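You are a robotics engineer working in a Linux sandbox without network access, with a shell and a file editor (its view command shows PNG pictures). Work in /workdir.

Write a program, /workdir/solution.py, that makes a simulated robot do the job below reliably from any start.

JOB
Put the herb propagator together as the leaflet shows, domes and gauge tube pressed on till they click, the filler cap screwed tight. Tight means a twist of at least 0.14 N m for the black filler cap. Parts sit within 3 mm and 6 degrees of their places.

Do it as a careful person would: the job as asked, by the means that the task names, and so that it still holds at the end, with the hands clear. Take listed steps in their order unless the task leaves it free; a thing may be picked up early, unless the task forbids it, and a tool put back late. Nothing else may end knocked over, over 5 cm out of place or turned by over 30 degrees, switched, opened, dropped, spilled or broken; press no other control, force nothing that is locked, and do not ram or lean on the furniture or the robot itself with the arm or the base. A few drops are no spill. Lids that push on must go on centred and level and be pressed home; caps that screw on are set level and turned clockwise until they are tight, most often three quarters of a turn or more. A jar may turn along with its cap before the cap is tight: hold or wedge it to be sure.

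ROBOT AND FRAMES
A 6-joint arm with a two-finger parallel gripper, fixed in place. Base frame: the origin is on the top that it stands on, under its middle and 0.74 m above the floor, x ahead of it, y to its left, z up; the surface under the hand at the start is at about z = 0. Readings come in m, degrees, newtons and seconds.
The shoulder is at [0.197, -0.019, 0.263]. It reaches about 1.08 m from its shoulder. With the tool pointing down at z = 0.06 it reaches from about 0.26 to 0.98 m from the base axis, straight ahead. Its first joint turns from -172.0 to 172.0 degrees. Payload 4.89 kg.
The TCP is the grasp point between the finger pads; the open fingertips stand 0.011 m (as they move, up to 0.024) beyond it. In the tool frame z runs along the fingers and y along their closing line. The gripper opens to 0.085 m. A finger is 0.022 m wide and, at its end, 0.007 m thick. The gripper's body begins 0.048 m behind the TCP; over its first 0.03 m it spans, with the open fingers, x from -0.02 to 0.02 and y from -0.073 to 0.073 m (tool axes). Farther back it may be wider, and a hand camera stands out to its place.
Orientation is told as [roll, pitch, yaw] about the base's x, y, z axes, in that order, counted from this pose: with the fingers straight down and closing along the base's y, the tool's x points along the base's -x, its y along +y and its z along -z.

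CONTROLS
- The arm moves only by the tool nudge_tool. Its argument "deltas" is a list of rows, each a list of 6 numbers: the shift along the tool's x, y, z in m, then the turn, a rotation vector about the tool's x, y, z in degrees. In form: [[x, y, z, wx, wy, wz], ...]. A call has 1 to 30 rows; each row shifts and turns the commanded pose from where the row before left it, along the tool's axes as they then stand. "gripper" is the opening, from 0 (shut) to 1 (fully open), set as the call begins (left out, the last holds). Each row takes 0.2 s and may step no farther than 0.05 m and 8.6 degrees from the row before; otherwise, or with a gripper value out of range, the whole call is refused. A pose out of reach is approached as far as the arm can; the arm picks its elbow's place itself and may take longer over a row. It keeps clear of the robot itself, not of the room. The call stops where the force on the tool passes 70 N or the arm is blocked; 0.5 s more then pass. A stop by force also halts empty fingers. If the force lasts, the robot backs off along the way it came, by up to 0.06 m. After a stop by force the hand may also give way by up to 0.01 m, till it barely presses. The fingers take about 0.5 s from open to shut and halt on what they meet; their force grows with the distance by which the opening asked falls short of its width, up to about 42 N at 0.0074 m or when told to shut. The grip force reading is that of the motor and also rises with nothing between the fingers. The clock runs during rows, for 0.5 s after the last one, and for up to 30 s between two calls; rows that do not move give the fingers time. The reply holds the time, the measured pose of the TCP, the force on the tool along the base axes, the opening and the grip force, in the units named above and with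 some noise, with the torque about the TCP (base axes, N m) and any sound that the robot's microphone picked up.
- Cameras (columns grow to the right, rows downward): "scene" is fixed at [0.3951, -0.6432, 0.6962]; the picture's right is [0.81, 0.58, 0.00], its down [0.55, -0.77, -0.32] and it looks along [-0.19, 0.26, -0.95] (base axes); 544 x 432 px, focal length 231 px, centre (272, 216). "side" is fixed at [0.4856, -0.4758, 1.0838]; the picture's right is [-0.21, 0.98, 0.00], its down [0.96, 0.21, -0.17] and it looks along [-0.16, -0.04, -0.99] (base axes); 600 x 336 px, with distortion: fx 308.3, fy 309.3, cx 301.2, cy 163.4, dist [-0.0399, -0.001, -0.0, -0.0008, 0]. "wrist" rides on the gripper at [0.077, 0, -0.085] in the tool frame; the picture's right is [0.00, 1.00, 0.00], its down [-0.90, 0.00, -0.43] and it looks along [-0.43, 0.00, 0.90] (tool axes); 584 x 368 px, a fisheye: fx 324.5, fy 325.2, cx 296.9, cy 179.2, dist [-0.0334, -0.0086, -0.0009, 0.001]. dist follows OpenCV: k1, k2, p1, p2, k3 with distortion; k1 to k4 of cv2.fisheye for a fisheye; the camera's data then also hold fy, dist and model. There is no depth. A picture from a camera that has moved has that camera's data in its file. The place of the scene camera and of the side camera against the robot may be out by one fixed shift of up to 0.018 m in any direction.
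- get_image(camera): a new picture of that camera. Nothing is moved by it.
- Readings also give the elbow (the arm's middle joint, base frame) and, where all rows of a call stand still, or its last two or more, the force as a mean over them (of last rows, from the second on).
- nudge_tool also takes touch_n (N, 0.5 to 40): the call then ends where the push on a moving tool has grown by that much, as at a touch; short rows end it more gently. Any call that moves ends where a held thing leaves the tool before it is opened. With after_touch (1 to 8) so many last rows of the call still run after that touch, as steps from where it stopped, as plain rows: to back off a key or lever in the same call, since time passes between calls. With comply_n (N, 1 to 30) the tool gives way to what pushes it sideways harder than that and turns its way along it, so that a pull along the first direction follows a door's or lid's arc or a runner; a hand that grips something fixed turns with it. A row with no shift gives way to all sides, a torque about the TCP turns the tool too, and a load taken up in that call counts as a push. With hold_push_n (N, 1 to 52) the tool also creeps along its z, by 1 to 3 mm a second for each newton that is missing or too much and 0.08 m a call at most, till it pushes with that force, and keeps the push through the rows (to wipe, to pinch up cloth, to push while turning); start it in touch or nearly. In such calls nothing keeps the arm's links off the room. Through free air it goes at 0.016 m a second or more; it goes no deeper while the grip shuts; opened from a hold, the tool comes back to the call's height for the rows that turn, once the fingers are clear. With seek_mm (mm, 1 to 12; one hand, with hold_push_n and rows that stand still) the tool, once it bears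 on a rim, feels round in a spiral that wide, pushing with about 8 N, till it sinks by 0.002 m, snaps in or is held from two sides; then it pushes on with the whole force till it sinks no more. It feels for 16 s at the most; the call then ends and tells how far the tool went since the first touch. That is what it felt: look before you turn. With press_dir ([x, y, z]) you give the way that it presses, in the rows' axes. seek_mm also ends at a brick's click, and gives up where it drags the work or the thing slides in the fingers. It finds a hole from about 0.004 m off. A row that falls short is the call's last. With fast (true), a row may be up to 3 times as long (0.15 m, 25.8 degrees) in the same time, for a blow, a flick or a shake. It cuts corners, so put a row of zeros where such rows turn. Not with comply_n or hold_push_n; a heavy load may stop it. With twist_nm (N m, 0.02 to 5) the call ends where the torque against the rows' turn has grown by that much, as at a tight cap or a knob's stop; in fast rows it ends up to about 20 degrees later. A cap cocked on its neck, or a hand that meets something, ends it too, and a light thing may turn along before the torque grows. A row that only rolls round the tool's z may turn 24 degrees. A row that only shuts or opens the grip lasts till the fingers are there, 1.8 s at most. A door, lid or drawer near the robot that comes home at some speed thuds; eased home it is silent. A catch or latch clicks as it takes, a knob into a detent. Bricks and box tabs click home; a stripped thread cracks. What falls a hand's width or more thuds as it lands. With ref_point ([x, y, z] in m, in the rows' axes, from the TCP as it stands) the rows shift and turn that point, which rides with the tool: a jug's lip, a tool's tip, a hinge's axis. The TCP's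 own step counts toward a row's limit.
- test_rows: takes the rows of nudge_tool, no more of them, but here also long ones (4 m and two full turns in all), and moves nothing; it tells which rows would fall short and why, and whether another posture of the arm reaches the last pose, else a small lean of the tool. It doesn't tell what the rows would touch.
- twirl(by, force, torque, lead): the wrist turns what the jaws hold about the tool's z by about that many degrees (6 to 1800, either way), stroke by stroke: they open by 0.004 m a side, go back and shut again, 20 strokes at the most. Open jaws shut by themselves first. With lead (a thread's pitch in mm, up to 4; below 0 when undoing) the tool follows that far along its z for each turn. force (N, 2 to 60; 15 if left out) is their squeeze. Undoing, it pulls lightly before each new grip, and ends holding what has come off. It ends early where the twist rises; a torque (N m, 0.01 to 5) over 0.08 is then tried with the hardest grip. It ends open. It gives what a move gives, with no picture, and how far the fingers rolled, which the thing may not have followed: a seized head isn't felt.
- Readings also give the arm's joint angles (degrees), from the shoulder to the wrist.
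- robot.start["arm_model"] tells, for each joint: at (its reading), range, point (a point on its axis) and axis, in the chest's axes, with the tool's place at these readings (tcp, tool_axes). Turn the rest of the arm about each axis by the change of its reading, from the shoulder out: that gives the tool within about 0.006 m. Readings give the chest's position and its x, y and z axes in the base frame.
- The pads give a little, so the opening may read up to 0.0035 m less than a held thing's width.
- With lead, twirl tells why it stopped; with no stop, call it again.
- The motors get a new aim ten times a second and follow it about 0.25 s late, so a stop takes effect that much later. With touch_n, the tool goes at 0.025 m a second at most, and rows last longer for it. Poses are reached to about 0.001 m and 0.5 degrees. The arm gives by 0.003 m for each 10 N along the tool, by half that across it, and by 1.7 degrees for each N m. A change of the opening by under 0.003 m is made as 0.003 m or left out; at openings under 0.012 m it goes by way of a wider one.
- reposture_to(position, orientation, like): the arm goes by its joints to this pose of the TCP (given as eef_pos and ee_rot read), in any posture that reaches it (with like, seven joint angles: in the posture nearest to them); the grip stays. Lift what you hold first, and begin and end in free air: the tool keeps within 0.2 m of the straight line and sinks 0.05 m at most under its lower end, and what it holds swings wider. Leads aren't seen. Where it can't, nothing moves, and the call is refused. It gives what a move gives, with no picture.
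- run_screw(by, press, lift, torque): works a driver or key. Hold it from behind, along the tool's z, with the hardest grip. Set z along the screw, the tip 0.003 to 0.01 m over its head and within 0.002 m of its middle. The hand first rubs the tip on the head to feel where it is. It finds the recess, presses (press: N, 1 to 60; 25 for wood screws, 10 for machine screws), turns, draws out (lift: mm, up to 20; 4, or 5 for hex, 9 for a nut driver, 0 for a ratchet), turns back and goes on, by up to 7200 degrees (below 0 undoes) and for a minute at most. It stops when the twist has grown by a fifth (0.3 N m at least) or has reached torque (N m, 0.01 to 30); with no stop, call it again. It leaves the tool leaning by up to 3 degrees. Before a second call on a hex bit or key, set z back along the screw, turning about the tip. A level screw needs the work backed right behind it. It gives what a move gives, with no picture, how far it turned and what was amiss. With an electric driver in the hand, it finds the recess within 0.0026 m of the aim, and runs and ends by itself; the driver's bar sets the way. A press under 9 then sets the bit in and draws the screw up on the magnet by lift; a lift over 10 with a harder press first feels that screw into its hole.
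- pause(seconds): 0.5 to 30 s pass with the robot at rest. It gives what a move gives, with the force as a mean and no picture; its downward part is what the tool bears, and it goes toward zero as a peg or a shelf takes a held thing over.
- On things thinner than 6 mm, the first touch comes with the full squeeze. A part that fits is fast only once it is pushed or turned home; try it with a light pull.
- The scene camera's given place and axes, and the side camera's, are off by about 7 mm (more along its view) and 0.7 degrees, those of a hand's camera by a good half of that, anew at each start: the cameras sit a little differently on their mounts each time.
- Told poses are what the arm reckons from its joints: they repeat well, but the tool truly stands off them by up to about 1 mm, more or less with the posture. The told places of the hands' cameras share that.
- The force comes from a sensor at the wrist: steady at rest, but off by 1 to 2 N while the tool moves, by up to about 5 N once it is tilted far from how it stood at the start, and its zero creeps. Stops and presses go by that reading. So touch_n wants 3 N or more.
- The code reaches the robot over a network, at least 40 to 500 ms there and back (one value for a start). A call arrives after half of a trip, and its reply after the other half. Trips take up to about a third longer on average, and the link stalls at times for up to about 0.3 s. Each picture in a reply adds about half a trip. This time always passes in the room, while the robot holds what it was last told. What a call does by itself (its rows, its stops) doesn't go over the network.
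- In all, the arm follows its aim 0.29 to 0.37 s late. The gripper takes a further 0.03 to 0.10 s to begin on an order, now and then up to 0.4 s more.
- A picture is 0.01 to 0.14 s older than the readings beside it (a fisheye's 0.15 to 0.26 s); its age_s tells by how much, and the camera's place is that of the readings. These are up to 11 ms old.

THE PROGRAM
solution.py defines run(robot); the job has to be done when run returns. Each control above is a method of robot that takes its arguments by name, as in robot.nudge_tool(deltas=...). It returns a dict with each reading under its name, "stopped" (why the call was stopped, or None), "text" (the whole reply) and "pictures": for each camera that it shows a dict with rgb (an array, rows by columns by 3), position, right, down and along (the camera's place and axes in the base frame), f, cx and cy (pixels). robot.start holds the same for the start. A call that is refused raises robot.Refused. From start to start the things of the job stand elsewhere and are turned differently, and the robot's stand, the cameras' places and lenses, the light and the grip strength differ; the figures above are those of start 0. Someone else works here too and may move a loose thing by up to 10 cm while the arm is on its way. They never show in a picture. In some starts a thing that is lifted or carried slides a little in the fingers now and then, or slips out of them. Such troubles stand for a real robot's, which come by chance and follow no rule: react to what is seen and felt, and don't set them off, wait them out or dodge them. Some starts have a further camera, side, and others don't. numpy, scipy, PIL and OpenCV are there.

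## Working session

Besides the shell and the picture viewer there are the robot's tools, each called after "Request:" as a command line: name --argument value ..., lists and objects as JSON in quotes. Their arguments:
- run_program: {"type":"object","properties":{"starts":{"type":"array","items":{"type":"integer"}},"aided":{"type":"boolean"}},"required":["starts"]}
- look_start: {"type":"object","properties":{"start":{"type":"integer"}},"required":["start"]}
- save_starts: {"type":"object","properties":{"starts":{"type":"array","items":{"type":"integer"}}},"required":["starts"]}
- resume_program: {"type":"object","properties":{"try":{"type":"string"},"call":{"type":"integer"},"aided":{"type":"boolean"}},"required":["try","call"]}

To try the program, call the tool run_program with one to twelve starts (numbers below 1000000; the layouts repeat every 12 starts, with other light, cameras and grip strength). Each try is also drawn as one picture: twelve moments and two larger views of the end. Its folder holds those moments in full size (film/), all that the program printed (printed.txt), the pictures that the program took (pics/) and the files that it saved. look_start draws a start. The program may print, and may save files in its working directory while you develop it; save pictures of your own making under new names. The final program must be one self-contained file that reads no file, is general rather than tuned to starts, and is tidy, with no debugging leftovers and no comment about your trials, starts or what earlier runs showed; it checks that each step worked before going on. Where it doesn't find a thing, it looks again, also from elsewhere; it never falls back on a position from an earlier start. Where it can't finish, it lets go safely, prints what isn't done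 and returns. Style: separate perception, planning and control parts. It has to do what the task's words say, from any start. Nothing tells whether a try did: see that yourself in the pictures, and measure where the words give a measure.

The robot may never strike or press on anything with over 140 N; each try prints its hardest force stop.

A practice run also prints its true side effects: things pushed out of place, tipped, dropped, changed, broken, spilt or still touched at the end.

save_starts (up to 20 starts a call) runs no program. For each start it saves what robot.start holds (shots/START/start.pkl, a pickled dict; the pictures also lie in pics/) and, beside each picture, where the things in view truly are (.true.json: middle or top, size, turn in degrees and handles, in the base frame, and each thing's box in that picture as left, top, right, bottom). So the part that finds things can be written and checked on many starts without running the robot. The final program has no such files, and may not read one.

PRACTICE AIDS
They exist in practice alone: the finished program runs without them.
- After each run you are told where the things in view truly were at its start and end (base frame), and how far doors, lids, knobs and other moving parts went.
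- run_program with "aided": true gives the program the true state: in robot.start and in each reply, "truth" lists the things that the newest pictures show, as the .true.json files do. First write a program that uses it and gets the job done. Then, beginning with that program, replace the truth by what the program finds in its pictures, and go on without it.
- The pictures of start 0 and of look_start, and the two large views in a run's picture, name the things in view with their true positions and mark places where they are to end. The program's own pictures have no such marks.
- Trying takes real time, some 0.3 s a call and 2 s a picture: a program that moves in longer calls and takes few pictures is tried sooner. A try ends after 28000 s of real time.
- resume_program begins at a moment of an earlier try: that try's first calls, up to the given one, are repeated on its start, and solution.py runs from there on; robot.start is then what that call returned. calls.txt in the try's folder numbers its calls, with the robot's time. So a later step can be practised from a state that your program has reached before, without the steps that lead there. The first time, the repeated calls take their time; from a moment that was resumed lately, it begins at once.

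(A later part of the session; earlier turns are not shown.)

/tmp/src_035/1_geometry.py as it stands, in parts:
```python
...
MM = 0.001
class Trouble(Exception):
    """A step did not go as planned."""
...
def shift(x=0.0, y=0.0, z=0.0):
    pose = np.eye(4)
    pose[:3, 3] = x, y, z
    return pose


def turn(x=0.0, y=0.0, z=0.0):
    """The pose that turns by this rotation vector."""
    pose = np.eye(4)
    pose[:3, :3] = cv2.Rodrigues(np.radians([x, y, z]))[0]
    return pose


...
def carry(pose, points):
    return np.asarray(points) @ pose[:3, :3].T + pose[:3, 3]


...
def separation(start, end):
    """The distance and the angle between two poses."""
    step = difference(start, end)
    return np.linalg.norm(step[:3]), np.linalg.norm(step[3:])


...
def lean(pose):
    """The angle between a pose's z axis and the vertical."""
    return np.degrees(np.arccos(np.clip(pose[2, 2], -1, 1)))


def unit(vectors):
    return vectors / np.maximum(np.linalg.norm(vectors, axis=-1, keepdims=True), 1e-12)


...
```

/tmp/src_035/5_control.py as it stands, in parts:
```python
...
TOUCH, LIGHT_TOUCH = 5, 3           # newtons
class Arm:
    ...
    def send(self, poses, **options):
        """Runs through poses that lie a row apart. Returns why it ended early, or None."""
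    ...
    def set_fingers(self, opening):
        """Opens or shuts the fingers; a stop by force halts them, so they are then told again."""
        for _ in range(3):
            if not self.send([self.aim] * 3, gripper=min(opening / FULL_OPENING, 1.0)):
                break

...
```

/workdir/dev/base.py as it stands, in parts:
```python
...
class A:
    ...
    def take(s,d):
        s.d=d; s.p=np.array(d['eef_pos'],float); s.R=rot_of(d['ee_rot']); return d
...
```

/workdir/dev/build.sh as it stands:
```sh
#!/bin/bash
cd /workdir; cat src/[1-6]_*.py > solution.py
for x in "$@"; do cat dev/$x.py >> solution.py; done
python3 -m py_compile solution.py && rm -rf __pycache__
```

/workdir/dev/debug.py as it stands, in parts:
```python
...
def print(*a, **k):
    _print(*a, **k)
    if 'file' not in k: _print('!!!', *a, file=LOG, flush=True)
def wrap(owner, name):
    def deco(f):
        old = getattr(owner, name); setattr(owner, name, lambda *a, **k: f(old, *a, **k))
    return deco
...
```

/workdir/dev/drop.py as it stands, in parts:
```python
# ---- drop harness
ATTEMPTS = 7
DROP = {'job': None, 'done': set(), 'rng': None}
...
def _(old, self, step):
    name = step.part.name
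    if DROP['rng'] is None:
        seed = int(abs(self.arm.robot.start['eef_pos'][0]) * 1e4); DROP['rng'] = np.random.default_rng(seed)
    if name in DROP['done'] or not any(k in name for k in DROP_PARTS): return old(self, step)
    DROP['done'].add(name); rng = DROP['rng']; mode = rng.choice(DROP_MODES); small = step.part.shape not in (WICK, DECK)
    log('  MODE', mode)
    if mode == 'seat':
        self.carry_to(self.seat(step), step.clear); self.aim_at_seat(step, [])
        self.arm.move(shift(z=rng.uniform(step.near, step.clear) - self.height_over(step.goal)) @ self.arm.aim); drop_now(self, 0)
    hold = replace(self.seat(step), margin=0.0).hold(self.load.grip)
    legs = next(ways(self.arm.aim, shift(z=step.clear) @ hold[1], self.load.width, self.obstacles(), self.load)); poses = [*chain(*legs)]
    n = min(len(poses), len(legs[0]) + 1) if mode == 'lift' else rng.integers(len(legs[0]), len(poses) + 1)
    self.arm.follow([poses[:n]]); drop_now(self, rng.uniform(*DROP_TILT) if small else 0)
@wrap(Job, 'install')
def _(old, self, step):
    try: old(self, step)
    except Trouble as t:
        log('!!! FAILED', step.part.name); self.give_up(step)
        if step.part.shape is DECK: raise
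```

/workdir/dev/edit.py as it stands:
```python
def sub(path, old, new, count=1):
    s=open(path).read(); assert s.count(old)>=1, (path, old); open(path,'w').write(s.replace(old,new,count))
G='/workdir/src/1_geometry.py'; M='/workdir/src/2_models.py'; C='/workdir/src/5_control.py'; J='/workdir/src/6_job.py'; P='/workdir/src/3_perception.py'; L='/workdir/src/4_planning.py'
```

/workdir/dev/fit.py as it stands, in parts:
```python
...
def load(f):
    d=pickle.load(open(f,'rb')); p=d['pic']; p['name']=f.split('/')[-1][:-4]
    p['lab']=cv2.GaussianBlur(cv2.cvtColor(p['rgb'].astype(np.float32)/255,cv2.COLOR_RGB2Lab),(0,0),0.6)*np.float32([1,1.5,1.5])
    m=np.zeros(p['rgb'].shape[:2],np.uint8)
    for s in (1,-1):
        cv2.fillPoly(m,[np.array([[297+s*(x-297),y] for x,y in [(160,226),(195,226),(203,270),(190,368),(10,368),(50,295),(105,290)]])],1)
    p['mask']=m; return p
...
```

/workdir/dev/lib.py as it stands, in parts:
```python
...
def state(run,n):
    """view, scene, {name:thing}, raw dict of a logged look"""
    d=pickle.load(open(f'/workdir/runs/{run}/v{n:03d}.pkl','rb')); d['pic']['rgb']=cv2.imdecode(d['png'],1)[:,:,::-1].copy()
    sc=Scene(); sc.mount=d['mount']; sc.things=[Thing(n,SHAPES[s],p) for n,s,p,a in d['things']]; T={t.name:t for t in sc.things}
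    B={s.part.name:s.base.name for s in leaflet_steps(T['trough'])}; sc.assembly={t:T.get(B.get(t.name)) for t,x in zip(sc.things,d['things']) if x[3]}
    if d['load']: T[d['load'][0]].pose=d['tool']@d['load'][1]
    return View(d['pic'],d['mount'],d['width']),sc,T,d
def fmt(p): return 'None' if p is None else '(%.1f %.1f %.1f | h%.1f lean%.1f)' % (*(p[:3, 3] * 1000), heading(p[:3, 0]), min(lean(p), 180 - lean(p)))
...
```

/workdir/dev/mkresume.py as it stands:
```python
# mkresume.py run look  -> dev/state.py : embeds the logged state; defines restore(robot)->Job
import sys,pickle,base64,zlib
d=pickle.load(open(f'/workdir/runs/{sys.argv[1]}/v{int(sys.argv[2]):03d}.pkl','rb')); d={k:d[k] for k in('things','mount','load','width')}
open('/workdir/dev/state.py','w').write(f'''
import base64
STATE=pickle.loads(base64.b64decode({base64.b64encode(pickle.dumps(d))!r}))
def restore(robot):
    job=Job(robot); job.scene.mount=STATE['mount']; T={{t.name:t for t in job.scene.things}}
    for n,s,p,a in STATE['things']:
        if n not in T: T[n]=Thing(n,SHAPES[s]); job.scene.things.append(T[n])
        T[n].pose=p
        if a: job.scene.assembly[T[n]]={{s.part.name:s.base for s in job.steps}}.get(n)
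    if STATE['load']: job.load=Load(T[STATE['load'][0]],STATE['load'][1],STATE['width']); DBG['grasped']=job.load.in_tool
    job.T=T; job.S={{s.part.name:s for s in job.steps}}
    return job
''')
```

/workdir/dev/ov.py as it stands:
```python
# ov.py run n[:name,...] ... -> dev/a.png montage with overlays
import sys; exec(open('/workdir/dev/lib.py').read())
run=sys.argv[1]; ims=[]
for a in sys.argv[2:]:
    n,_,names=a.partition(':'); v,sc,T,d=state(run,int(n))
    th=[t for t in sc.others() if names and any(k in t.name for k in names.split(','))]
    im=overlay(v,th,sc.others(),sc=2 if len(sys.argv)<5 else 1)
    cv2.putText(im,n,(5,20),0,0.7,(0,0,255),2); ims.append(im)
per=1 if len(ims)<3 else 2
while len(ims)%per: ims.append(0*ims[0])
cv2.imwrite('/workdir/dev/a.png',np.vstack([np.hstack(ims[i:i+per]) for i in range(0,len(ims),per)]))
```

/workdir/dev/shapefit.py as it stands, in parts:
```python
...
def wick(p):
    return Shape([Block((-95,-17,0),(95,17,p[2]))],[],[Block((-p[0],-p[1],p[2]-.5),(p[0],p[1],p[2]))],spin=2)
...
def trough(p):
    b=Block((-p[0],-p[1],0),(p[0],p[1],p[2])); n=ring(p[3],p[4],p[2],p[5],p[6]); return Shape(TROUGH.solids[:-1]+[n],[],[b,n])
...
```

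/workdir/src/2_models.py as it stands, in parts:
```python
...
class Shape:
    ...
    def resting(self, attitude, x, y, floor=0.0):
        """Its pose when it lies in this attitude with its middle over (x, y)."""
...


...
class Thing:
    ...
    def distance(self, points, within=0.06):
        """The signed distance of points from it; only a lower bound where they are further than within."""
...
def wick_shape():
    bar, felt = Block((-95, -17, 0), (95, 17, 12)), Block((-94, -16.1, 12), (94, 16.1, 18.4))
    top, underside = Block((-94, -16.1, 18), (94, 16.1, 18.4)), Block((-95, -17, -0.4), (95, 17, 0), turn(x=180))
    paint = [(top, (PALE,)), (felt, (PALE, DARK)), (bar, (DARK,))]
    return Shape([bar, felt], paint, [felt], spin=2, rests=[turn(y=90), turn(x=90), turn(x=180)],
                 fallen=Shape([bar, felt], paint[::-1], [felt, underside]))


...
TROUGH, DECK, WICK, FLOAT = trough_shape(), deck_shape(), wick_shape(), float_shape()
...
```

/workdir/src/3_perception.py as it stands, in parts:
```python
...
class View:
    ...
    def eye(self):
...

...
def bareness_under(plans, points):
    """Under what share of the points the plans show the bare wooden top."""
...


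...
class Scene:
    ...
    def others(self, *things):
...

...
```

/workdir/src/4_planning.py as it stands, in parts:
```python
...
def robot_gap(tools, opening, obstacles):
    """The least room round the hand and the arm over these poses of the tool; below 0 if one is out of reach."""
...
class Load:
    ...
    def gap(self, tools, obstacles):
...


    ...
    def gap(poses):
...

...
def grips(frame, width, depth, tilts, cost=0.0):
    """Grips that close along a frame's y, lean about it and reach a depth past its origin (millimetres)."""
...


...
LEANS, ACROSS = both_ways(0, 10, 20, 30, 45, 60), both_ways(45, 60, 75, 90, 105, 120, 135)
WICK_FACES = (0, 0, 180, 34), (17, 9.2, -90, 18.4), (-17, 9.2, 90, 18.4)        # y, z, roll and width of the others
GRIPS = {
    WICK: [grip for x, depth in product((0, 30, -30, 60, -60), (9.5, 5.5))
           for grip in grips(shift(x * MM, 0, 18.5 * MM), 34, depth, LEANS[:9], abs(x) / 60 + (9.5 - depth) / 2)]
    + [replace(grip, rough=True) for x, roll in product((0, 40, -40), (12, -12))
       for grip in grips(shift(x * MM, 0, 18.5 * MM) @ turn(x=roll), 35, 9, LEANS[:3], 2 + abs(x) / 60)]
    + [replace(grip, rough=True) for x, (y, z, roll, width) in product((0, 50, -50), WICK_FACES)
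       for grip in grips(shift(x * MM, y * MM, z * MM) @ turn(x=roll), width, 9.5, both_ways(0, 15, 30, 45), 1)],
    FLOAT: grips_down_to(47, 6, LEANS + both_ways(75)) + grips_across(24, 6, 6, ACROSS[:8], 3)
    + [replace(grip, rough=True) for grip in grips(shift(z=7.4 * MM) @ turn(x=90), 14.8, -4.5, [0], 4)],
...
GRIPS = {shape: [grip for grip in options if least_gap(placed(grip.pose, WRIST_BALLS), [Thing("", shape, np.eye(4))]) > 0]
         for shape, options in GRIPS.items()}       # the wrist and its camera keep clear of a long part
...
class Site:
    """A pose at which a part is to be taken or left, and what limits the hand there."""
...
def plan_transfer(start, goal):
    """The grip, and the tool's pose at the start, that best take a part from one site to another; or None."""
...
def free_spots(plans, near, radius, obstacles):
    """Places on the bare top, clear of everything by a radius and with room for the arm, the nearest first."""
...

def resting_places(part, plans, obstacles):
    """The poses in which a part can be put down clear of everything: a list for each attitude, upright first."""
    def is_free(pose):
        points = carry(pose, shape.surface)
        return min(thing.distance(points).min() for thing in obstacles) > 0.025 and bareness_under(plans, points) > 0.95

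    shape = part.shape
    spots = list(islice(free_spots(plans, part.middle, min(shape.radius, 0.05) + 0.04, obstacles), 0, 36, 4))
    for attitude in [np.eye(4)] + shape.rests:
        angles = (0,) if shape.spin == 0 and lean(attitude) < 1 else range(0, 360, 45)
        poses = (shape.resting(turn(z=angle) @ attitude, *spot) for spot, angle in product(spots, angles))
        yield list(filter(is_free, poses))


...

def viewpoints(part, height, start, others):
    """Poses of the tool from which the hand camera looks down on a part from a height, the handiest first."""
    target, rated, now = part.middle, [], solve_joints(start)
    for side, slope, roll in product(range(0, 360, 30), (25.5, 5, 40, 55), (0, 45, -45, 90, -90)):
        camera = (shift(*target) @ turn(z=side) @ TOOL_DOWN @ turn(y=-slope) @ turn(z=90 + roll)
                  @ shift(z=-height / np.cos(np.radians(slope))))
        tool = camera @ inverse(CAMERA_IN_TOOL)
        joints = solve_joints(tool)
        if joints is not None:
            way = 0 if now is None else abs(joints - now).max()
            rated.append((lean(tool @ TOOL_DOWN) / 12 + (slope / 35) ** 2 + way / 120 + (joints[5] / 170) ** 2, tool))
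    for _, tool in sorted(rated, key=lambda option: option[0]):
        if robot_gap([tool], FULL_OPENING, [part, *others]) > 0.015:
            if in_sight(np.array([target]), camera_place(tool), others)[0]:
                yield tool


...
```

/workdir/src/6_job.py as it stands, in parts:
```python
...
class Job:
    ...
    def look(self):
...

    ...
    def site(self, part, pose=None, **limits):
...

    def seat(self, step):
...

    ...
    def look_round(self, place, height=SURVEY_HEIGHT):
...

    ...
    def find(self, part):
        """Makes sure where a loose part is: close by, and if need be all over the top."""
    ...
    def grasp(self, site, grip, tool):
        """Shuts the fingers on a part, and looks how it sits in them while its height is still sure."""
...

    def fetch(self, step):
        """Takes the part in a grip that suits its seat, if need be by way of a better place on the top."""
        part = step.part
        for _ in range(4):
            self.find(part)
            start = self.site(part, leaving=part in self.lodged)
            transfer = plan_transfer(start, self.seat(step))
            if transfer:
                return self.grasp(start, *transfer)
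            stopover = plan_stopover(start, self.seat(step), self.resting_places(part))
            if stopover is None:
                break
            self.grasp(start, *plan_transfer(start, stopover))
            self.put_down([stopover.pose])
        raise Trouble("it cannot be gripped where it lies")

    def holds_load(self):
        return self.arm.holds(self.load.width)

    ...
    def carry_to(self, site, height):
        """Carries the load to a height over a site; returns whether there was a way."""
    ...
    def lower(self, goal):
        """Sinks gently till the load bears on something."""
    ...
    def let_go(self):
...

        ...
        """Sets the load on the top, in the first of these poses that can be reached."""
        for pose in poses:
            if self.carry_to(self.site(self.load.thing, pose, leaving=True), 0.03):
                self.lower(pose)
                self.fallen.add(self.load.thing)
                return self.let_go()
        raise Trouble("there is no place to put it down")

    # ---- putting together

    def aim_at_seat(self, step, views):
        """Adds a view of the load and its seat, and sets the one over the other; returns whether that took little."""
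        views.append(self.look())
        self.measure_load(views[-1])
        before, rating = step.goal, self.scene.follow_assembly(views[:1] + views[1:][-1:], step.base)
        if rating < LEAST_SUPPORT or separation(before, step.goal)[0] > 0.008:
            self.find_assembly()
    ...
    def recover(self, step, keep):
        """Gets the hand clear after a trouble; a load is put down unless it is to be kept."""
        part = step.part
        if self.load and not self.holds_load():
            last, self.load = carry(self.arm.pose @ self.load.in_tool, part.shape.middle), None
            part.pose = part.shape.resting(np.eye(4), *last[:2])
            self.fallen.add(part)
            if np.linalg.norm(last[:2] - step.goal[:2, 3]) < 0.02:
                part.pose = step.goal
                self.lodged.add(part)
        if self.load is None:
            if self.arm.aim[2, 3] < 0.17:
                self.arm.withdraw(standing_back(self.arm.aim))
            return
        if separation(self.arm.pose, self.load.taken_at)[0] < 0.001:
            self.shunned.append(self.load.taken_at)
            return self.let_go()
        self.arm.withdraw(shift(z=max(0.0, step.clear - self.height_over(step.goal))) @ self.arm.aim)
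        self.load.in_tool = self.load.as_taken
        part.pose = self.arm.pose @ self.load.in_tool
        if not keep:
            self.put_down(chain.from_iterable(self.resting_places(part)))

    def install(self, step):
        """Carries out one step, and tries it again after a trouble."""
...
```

```bash
cd /workdir && grep -v "look" runs/037_start81/log.txt | cut -c1-200; python3 dev/ov.py 037_start81 1:wick 2:wick 4:wick 6:wick
```

```text
    INHAND wick bar moved(tool) [-1.4  0.1  2.2] tilt 91 vs 90 w34.0
above [([0.423, -0.138, 0.125], 91, -137.0, [0.19, 0.034, 0.018])] None [ 421.19 -139.91  124.94]
    stop: row 4: touch by as much as was asked; the com | heard None (407.5 -153.9 103.0 | h-134.9 lean60.0) [-1.6, -2.0, 1.1] w34.0
    bears at 0.1
    INHAND wick bar moved(tool) [-1.3  0.2  2.5] tilt 90 vs 90 w34.0
down [([0.424, -0.137, 0.095], 90, -136.0, [0.19, 0.034, 0.018])] None [ 422.18 -139.17   95.07]
    INHAND wick bar moved(tool) [ 17.3   0.  142.2] tilt 180 vs 90 w36.9
37 [([0.503, -0.058, 0.009], 180, -135.0, [0.19, 0.034, 0.018])] None [ 422.18 -139.17   95.07]
    INHAND wick bar moved(tool) [ 17.2   0.  142.2] tilt 180 vs 90 w40.9
41 [([0.503, -0.058, 0.009], 180, -135.0, [0.19, 0.034, 0.018])] None [ 422.18 -139.17   94.97]
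    INHAND wick bar moved(tool) [ 17.2   0.  142.2] tilt 180 vs 90 w40.9
wait [([0.503, -0.058, 0.009], 180, -135.0, [0.19, 0.034, 0.018])] None [ 422.18 -139.17   94.97]
    INHAND wick bar moved(tool) [ 17.1  -0.1 162.5] tilt 180 vs 90 w40.9
back [([0.503, -0.058, 0.009], 180, -135.0, [0.19, 0.034, 0.018])] None [ 409.58 -151.57  105.07]
    INHAND wick bar moved(tool) [ 17.6  -0.4 182.3] tilt 180 vs 90 w40.9
back [([0.503, -0.058, 0.009], 180, -135.0, [0.19, 0.034, 0.018])] None [ 397.48 -163.27  115.37]
    INHAND wick bar moved(tool) [ 17.3  -0.5 202.4] tilt 180 vs 90 w40.9
back [([0.503, -0.058, 0.009], 180, -135.0, [0.19, 0.034, 0.018])] None [ 385.08 -175.67  125.17]
    INHAND wick bar moved(tool) [ 17.6  -0.5 222.1] tilt 180 vs 90 w40.9
back [([0.503, -0.058, 0.009], 180, -135.0, [0.19, 0.034, 0.018])] None [ 373.08 -187.67  135.27]
```

View /workdir/dev/a.png

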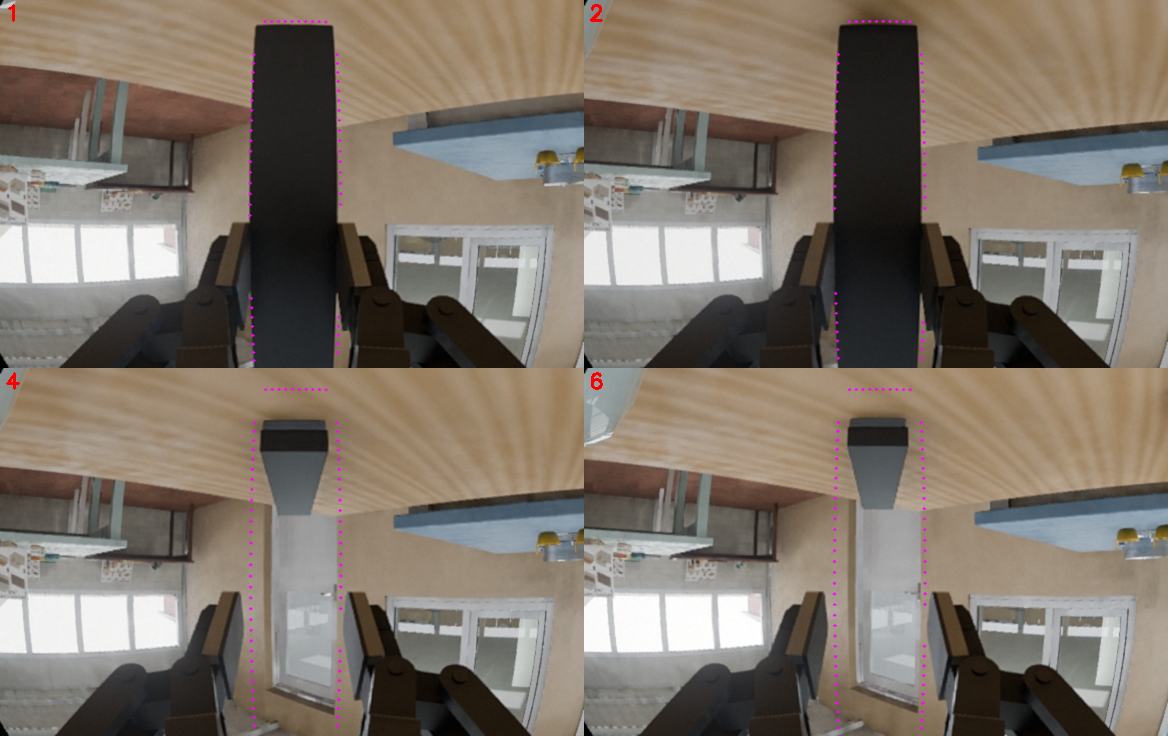

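```bash
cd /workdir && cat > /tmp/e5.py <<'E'
from edit import *
sub(M,'rests=[turn(y=90), turn(x=90), turn(x=180)]','rests=[turn(x=90), turn(x=180)]')
s=open(L).read(); a=s.index('def resting_places'); c=s.index('def viewpoints')
s=s[:a]+'''def resting_places(part, attitudes, plans, obstacles):
    """Poses in which a part can be put down on the bare top, clear of everything."""
    shape = part.shape
    spots = list(islice(free_spots(plans, part.middle, min(shape.radius, 0.05) + 0.04, obstacles), 0, 36, 4))
    for attitude, spot in product(attitudes, spots):
        for angle in (0,) if shape.spin == 0 and lean(attitude) < 1 else range(0, 360, 45):
            pose = shape.resting(turn(z=angle) @ attitude, *spot)
            points = carry(pose, shape.surface)
            if min(thing.distance(points).min() for thing in obstacles) > 0.025 and bareness_under(plans, points) > 0.95:
                yield pose


def plan_stopover(start, goal, poses):
    """A site on the top where a part can be left, and taken again in a grip that suits its goal; or None."""
    firsts, lasts = ([grip for grip in GRIPS[start.part.shape] if site.hold(grip)] for site in (start, goal))
    for budget, pose in product((6, 12), poses if firsts and lasts else ()):
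        stopover = replace(start, pose=pose, leaving=True)
        if any(replace(start, pose=pose).hold(grip, budget) for grip in lasts) and any(map(stopover.hold, firsts)):
            return stopover
    return None


def swivel(tool, pose):
    """The tool's poses that lay the wick down round its lower end, while its upper end turns in the fingers."""
    def about(point, angle):
        return shift(*point) @ turn(*angle * axis) @ shift(*-point)

    foot, head = sorted(carry(pose, [(-0.095, 0, 0), (0.095, 0, 0)]), key=lambda end: end[2])
    axis, pads = unit(np.cross(head - foot, (0, 0, -1))), carry(tool, (0, 0, 0.012))
    return [about(foot, angle) @ about(pads, -2 * angle) @ tool for angle in np.linspace(0, 38, 11)]


def plan_righting(sites):
    """The first of some sites with the wick aslant from which it can be laid down upright; or None."""
    def suits(site, grip):
        hold = site.hold(grip)
        return hold and (grip in WICK_BY_SIDE or robot_gap(swivel(hold[1], site.pose), 0.04, site.obstacles) > 0)

    return next((site for site in sites if any(suits(site, grip) for grip in WICK_BY_SIDE + WICK_BY_END)), None)


'''+s[c:]
open(L,'w').write(s)
s=open(L).read(); a=s.index('WICK_FACES ='); b=s.index('GRIPS = {')
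s=s[:a]+'''WICK_BY_SIDE = [grip for x, side in product((0, 50, -50), (1, -1))
                for grip in grips(shift(x * MM, side * 17 * MM, 9.2 * MM) @ turn(x=-90 * side), 18.4, 14, [0])]
WICK_BY_END = grips(shift(85 * MM) @ turn(x=180), 34, 9.5, [60])
'''+s[b:]
a=s.index('    + [replace(grip, rough=True) for x, (y, z, roll'); b=s.index('    FLOAT: grips_down')
s=s[:a]+'''    + [grip for x in (0, 50, -50) for grip in grips(shift(x * MM) @ turn(x=180), 34, 9.5, LEANS[:7])]
    + WICK_BY_SIDE + WICK_BY_END,
'''+s[b:]
open(L,'w').write(s)
s=open(J).read(); a=s.index('    def fetch(self'); b=s.index('    def holds_load')
s=s[:a]+'''    def take(self, part, goal):
        """Takes a part in a grip that suits a goal, if need be by way of a better place on the top."""
        for _ in range(3):
            start = self.site(part, leaving=part in self.lodged)
            transfer = plan_transfer(start, goal)
            if transfer:
                return self.grasp(start, *transfer)
            stopover = plan_stopover(start, goal, self.resting_places(part))
            if stopover is None:
                break
            self.grasp(start, *plan_transfer(start, stopover))
            self.put_down([stopover.pose])
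            self.find(part)
        raise Trouble("it cannot be gripped where it lies")

    def right_wick(self, wick):
        """Sets a fallen wick upright: from its side it is tipped over, from its felt it is turned end over end."""
        on_felt = lean(wick.pose) > 135
        poses = self.resting_places(wick, [turn(y=45) if on_felt else turn(x=50)])
        aslant = plan_righting(self.site(wick, pose, leaving=True) for pose in poses)
        if aslant is None:
            raise Trouble("there is no room to turn it over")
        self.take(wick, aslant)
        self.set_down([aslant.pose])
        if on_felt:
            self.arm.send(swivel(self.arm.aim, self.arm.pose @ self.load.in_tool), touch_n=4 * TOUCH)
        self.let_go()
        wick.pose = aslant.pose

    def fetch(self, step):
        self.find(step.part)
        if step.part.shape is WICK and lean(step.part.pose) > 45:
            self.right_wick(step.part)
            self.find(step.part)
        self.take(step.part, self.seat(step))

'''+s[b:]
a=s.index('    def resting_places'); b=s.index('    # ---- putting together')
s=s[:a]+'''    def resting_places(self, part, attitudes=None):
        attitudes = attitudes or [np.eye(4), *part.shape.rests]
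        return resting_places(part, attitudes, self.scene.plans, self.scene.others(part))

    def set_down(self, poses):
        """Lowers the load onto the top, in the first of these poses that can be reached."""
        for pose in poses:
            if self.carry_to(self.site(self.load.thing, pose, leaving=True), 0.03):
                self.fallen.add(self.load.thing)
                return self.lower(pose)
        raise Trouble("there is no place to put it down")

    def put_down(self, poses):
        self.set_down(poses)
        self.let_go()

'''+s[b:]
s=s.replace('self.put_down(chain.from_iterable(self.resting_places(part)))','self.put_down(self.resting_places(part))')
open(J,'w').write(s)
E
PYTHONPATH=dev python3 /tmp/e5.py && cat > /tmp/t1.py <<'E'
exec(open('/workdir/dev/lib.py').read())
v,sc,T,d=state('035_start81',16); w=T['wick bar']; sc.plans={state('035_start81',n)[0].plan for n in (1,2,3,4)}
print(fmt(WICK_BY_END[0].pose),WICK_BY_END[0].pose[:3,:3].round(2), WICK_BY_END[0] in GRIPS[WICK])
for att,sl in zip(WICK.rests,(turn(x=50),turn(y=45))):
    w.pose=WICK.resting(att,.162,-.772); t=time.time()
    goal=plan_righting(Site(w,p,sc.others(w),True) for p in resting_places(w,[sl],sc.plans,sc.others(w))); print('goal',goal and fmt(goal.pose),time.time()-t)
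    for hop in range(3):
        start=Site(w,w.pose,sc.others(w)); tr=plan_transfer(start,goal)
        if tr:
            h=goal.hold(tr[0])[1]; print('direct',fmt(tr[1]),fmt(h),goal.gap(h,tr[0].width))
            if tr[0] in WICK_BY_END: print([(fmt(p),round(1e3*robot_gap([p],.04,goal.obstacles))) for p in swivel(h,goal.pose)[::2]])
            break
        so=plan_stopover(start,goal,resting_places(w,[np.eye(4),*WICK.rests],sc.plans,sc.others(w))); print(so and (fmt(so.pose),lean(so.pose)),'%.1f'%(time.time()-t))
        g,tool=plan_transfer(start,so); print('  ',fmt(tool),fmt(so.hold(g)[1]),'%.1f'%(time.time()-t)); w.pose=so.pose
E
python3 /tmp/t1.py
```

```text
(97.0 -0.0 -6.9 | h-180.0 lean60.0) [[-0.5   0.   -0.87]
 [-0.   -1.    0.  ]
 [-0.87  0.    0.5 ]] True
goal (535.0 -355.0 13.0 | h45.0 lean50.0) 0.09639477729797363
direct (112.0 -772.0 44.4 | h-0.0 lean0.0) (492.2 -382.9 39.9 | h45.0 lean40.0) 0.008971122125320717
goal (544.6 -355.4 67.2 | h-135.0 lean45.0) 0.10450220108032227
('(540.0 -360.0 18.4 | h90.0 lean0.0)', np.float64(180.0)) 1.4
   (112.0 -772.0 32.3 | h0.0 lean0.0) (540.0 -410.0 32.3 | h90.0 lean0.0) 1.5
direct (540.0 -263.0 25.3 | h-90.0 lean60.0) (596.6 -303.4 130.9 | h45.0 lean75.0) 0.017738517997122352
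[('(596.6 -303.4 130.9 | h45.0 lean75.0)', 34), ('(607.4 -292.6 114.2 | h45.0 lean67.4)', 35), ('(616.2 -283.8 95.5 | h45.0 lean59.8)', 36), ('(623.0 -277.0 75.1 | h45.0 lean52.2)', 36), ('(627.5 -272.5 53.4 | h45.0 lean44.6)', 30), ('(629.8 -270.2 30.8 | h45.0 lean37.0)', 6)]
```

```bash
cd /workdir && sed -i 's/WICK_BY_END = grips(shift(85 \* MM)/WICK_BY_END = grips(shift(75 * MM)/' src/4_planning.py && python3 dev/mkresume.py 035_start81 13 && cat > dev/exp.py <<'E'
ATTEMPTS=4
def run(robot):
    job=restore(robot); step=job.steps[0]; arm=job.arm; w=step.part
    job.scene.plans.update(v.plan for v in job.look_round(job.trough.middle))
    job.fallen.add(w)
    job.find(w); job.right_wick(w); job.find(w)
    if lean(w.pose)>10: return
    # lay it on its side
    pose=WICK.resting(turn(z=20)@turn(x=72),.43,-.15)
    job.take(w,job.seat(step))
    for a in range(0,360,30):
        pose=shift(z=.035)@WICK.resting(turn(z=a)@turn(x=75),.43,-.15)
        if job.carry_to(job.site(w,pose,leaving=True),0.0): break
    arm.set_fingers(.04); job.let_go(); job.look()
    job.install(step)
E
dev/build.sh debug state exp
```

```text
(no output)
```

Request:
resume_program --try "035_start81" --call 42 --aided true

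```text
start 81: the program ran to its end; ended at 324 s after 121 calls; force stops 0; side effects: none; picture: runs/038_start81/film.png
truly, at the start (base frame, m): green herb trough middle [0.285, -0.52, 0.035], turned 90.0 degrees; felt wick bar middle [0.048, -0.813, 0.009], turned -167.0 degrees; red float middle [0.173, -0.3, 0.034], turned -130.0 degrees; cream pot deck middle [0.163, -0.594, 0.01], turned 91.0 degrees; orange basil pot middle [0.425, -0.513, 0.033], turned 91.0 degrees; yellow thyme pot middle [0.44, -0.632, 0.033], turned -140.0 degrees; blue mint pot middle [0.288, -0.762, 0.033], turned -110.0 degrees; clear dome middle [0.424, -0.278, 0.031], turned 111.0 degrees; clear dome middle [0.143, -0.386, 0.031], turned -14.0 degrees; clear dome middle [0.403, -0.382, 0.031], turned -104.0 degrees; clear gauge tube middle [0.257, -0.06, 0.013], turned 94.0 degrees; black filler cap middle [0.303, -0.227, 0.008], turned 175.0 degrees; herb propagator leaflet middle [-0.064, -0.52, 0.133], turned 90.0 degrees
truly, at the end (base frame, m): green herb trough middle [0.285, -0.52, 0.035], turned 90.0 degrees; felt wick bar middle [0.285, -0.521, 0.015], turned 90.0 degrees; red float middle [0.173, -0.3, 0.034], turned -130.0 degrees; cream pot deck middle [0.163, -0.592, 0.01], turned 91.0 degrees; orange basil pot middle [0.425, -0.513, 0.033], turned 91.0 degrees; yellow thyme pot middle [0.44, -0.632, 0.033], turned -140.0 degrees; blue mint pot middle [0.288, -0.762, 0.033], turned -110.0 degrees; clear dome middle [0.424, -0.278, 0.031], turned 111.0 degrees; clear dome middle [0.143, -0.386, 0.031], turned -14.0 degrees; clear dome middle [0.403, -0.382, 0.031], turned -104.0 degrees; clear gauge tube middle [0.257, -0.06, 0.013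], turned 94.0 degrees; black filler cap middle [0.303, -0.227, 0.008], turned 175.0 degrees; herb propagator leaflet middle [-0.064, -0.52, 0.133], turned 90.0 degrees
```

```bash
cd /workdir && grep -v "^  look" runs/038_start81/log.txt | cut -c1-170 | head -70
```

```text
    search wick bar 0.90 (161.9 -771.9 18.4 | h-0.9 lean0.0) err[-2.1 -0.9 0.2] tilt180 0.5s
    search wick bar 0.88 (162.6 -771.7 18.4 | h-0.9 lean0.0) err[-1.4 -0.7 0.2] tilt180 0.4s
  grasp wick bar 111 (212.6 -772.5 32.3 | h179.1 lean0.0) gap8.9
    fit wick bar 1 0.94 >0.94 -0.5 -0.0 0.0 err[-1.9 -0.7 0.2] tilt180
    fit wick bar 1 0.93 >0.93 -0.1 -0.2 0.0 err[-2.0 -0.8 0.2] tilt180
    fit wick bar 1 0.87 >0.87 -0.3 -0.9 0.0 err[-2.1 -1.0 -0.1] tilt180
    width 34.0
    stop: row 2: touch by as much as was asked; the com | heard None (471.3 -159.3 32.4 | h180.0 lean0.5) [0.3, 0.2, 0.0] w34.0
    bears at -0.2
    search wick bar 0.91 (420.7 -159.6 18.2 | h179.9 lean0.5) err[-0.3 -0.7 0.0] tilt180 0.8s
    fit dome orange pot 1 0.80/0.81 >0.80 -0.9 0.6 -0.0 err[-1.1 -0.5 0.0] tilt0
    fit dome blue pot 1 0.83 >0.83 -0.6 0.4 -0.0 err[-1.2 -0.7 0.0] tilt0
  grasp wick bar 131 (507.8 -159.7 24.7 | h179.2 lean60.3) gap3.8
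    fit wick bar 1 0.95 >0.95 -0.1 0.2 -0.0 err[-0.4 -0.5 0.0] tilt180
    fit wick bar 1 0.97 >0.97 0.0 -0.1 -0.0 err[-0.4 -0.6 0.0] tilt180
    fit wick bar 1 0.96 >0.96 -0.2 0.1 -0.6 err[-0.6 -0.9 -0.3] tilt180
    width 34.0
    stop: row 26: touch by as much as was asked; the co | heard None (593.1 -428.3 132.0 | h45.8 lean75.3) [0.7, -0.8, 0.6] w34.0
    bears at 8.8
    search wick bar 0.71 (561.0 -458.6 0.0 | h45.4 lean0.0) err[-1.0 -0.6 0.2] tilt0 0.4s
    search wick bar 0.75 (560.9 -458.7 0.0 | h45.4 lean0.0) err[-1.1 -0.7 0.2] tilt0 0.3s
    fit dome blue pot 1 0.78/0.79 >0.78 0.5 0.2 -0.0 err[-0.7 -0.5 0.0] tilt0
  grasp wick bar 0 (560.9 -458.7 32.4 | h45.4 lean0.0) gap9.0
    fit wick bar 1 0.95 >0.95 -0.3 -0.2 -0.1 err[-1.4 -0.9 0.2] tilt0
    fit wick bar 1 0.96 >0.96 0.1 -0.1 -0.0 err[-1.3 -1.0 0.2] tilt0
    fit wick bar 1 0.95 >0.95 -0.1 0.1 -0.2 err[-1.1 -1.0 0.2] tilt0
    width 34.0
== wick bar call 74
    search wick bar 0.92 (421.7 -139.9 17.0 | h32.3 lean90.0) err[-0.4 -0.7 0.0] tilt90 0.7s
    fit filler cap 1 0.76/0.90 >0.76 -0.3 0.0 0.0 err[-1.0 0.4 0.0] tilt0
    fit dome orange pot 1 0.83 >0.83 -0.3 0.2 -0.0 err[-1.4 -0.2 0.0] tilt0
  grasp wick bar 127 (468.8 -121.0 44.4 | h-147.7 lean0.0) gap20.0
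    fit wick bar 1 0.71/0.64 >0.71 -0.1 -0.3 0.0 err[-0.6 -1.1 0.0] tilt90
    fit wick bar 1 0.88 >0.88 0.0 0.1 -0.0 err[-0.5 -1.0 0.0] tilt90
    fit wick bar 1 0.94 >0.94 -0.1 -0.2 -0.2 err[-0.5 -1.1 -0.2] tilt90
    width 18.4
    stop: row 6: touch by as much as was asked; the com | heard None (469.0 -141.8 40.1 | h-179.7 lean39.8) [0.4, 0.7, 2.2] w18.4
    bears at -0.1
    search wick bar 0.81 (420.2 -148.2 0.0 | h0.5 lean0.0) err[-0.8 -1.2 0.2] tilt0 0.3s
    fit filler cap 1 0.88 >0.88 0.0 -0.4 0.0 err[-1.0 -0.0 0.0] tilt0
    fit dome blue pot 1 0.77/0.77 >0.77 -0.7 -0.1 0.0 err[-1.4 -0.6 0.0] tilt0
  grasp wick bar 0 (420.2 -148.2 32.4 | h-179.5 lean0.0) gap9.0
    fit wick bar 1 0.95 >0.95 0.4 -0.1 -0.0 err[-0.4 -1.3 0.2] tilt0
    fit wick bar 1 0.96 >0.96 0.0 -0.1 0.0 err[-0.4 -1.4 0.2] tilt0
    fit wick bar 1 0.95 >0.95 0.0 -0.7 -0.3 err[-0.2 -1.2 0.2] tilt0
    width 34.0
    INHAND wick bar moved(tool) [ 0.9  1.1 -0.7] tilt 1 vs 0 w34.0
    fit wick bar 1 0.95 >0.95 0.1 0.0 0.3 0.0 -0.0 0.0 err[-0.9 -0.9 -0.4] tilt1
    fit trough 1 0.94 >0.94 -0.4 0.0 0.0 err[-1.2 -0.7 0.1] tilt0
    INHAND wick bar moved(tool) [ 0.   1.1 -0.3] tilt 1 vs 0 w34.0
    fit wick bar 1 0.93 >0.93 -0.1 0.0 -0.3 0.0 0.0 -0.0 err[-1.0 -0.0 -0.3] tilt1
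    fit trough 1 0.91 >0.91 0.0 -0.0 -0.1 err[-1.2 -0.7 0.1] tilt0
    stop: row 27: touch by as much as was asked; the co | heard None (284.8 -519.9 38.6 | h89.8 lean0.3) [-0.2, 0.6, -0.1] w34.0
    bears at 0.6
    fit trough 1 0.93 >0.93 0.1 -0.2 0.0 err[-1.1 -1.0 0.1] tilt0
    fit wick bar 1 0.95 >0.95 0.3 -0.3 -0.2 err[-0.7 -0.3 0.0] tilt0
```

```bash
cd /workdir && python3 - <<'E'
import sys; sys.path.insert(0,'dev')
from edit import *
sub('dev/drop.py',"""    n = min(len(poses), len(legs[0]) + 1) if mode == 'lift' else rng.integers(len(legs[0]), len(poses) + 1)
""","""    n = min(len(poses), len(legs[0]) + 1) if mode == 'lift' else rng.integers(len(legs[0]), len(poses) + 1)
    if mode == 'early':
        way = np.cumsum([separation(a, b)[0] for a, b in zip([self.arm.aim] + poses, poses)]); n = max(len(legs[0]), min(len(poses) - 3, np.searchsorted(way, rng.uniform(0.12, 0.36)) + 1))
""")
sub('dev/drop.py',"if small else 0)","if small else rng.uniform(0, 10))")
sub('dev/drop.py',"ATTEMPTS = 7","ATTEMPTS = 5")
sub('dev/drop.py',"""        if step.part.shape is DECK: raise""","""        if step.part.shape is DECK: raise
@wrap(Job, 'find')
def _(old, self, part):
    if part.pose is None and part.name in DROP.setdefault('lost', set()): raise Trouble('lost')
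    try: old(self, part)
    except Trouble: DROP['lost'] = DROP.get('lost', set()) | {part.name}; raise""")
open('dev/d3.py','w').write("DROP_PARTS, DROP_MODES, DROP_TILT = ('',), ('early',), (0, 35)\n")
E
dev/build.sh debug drop d3
```

```text
(no output)
```

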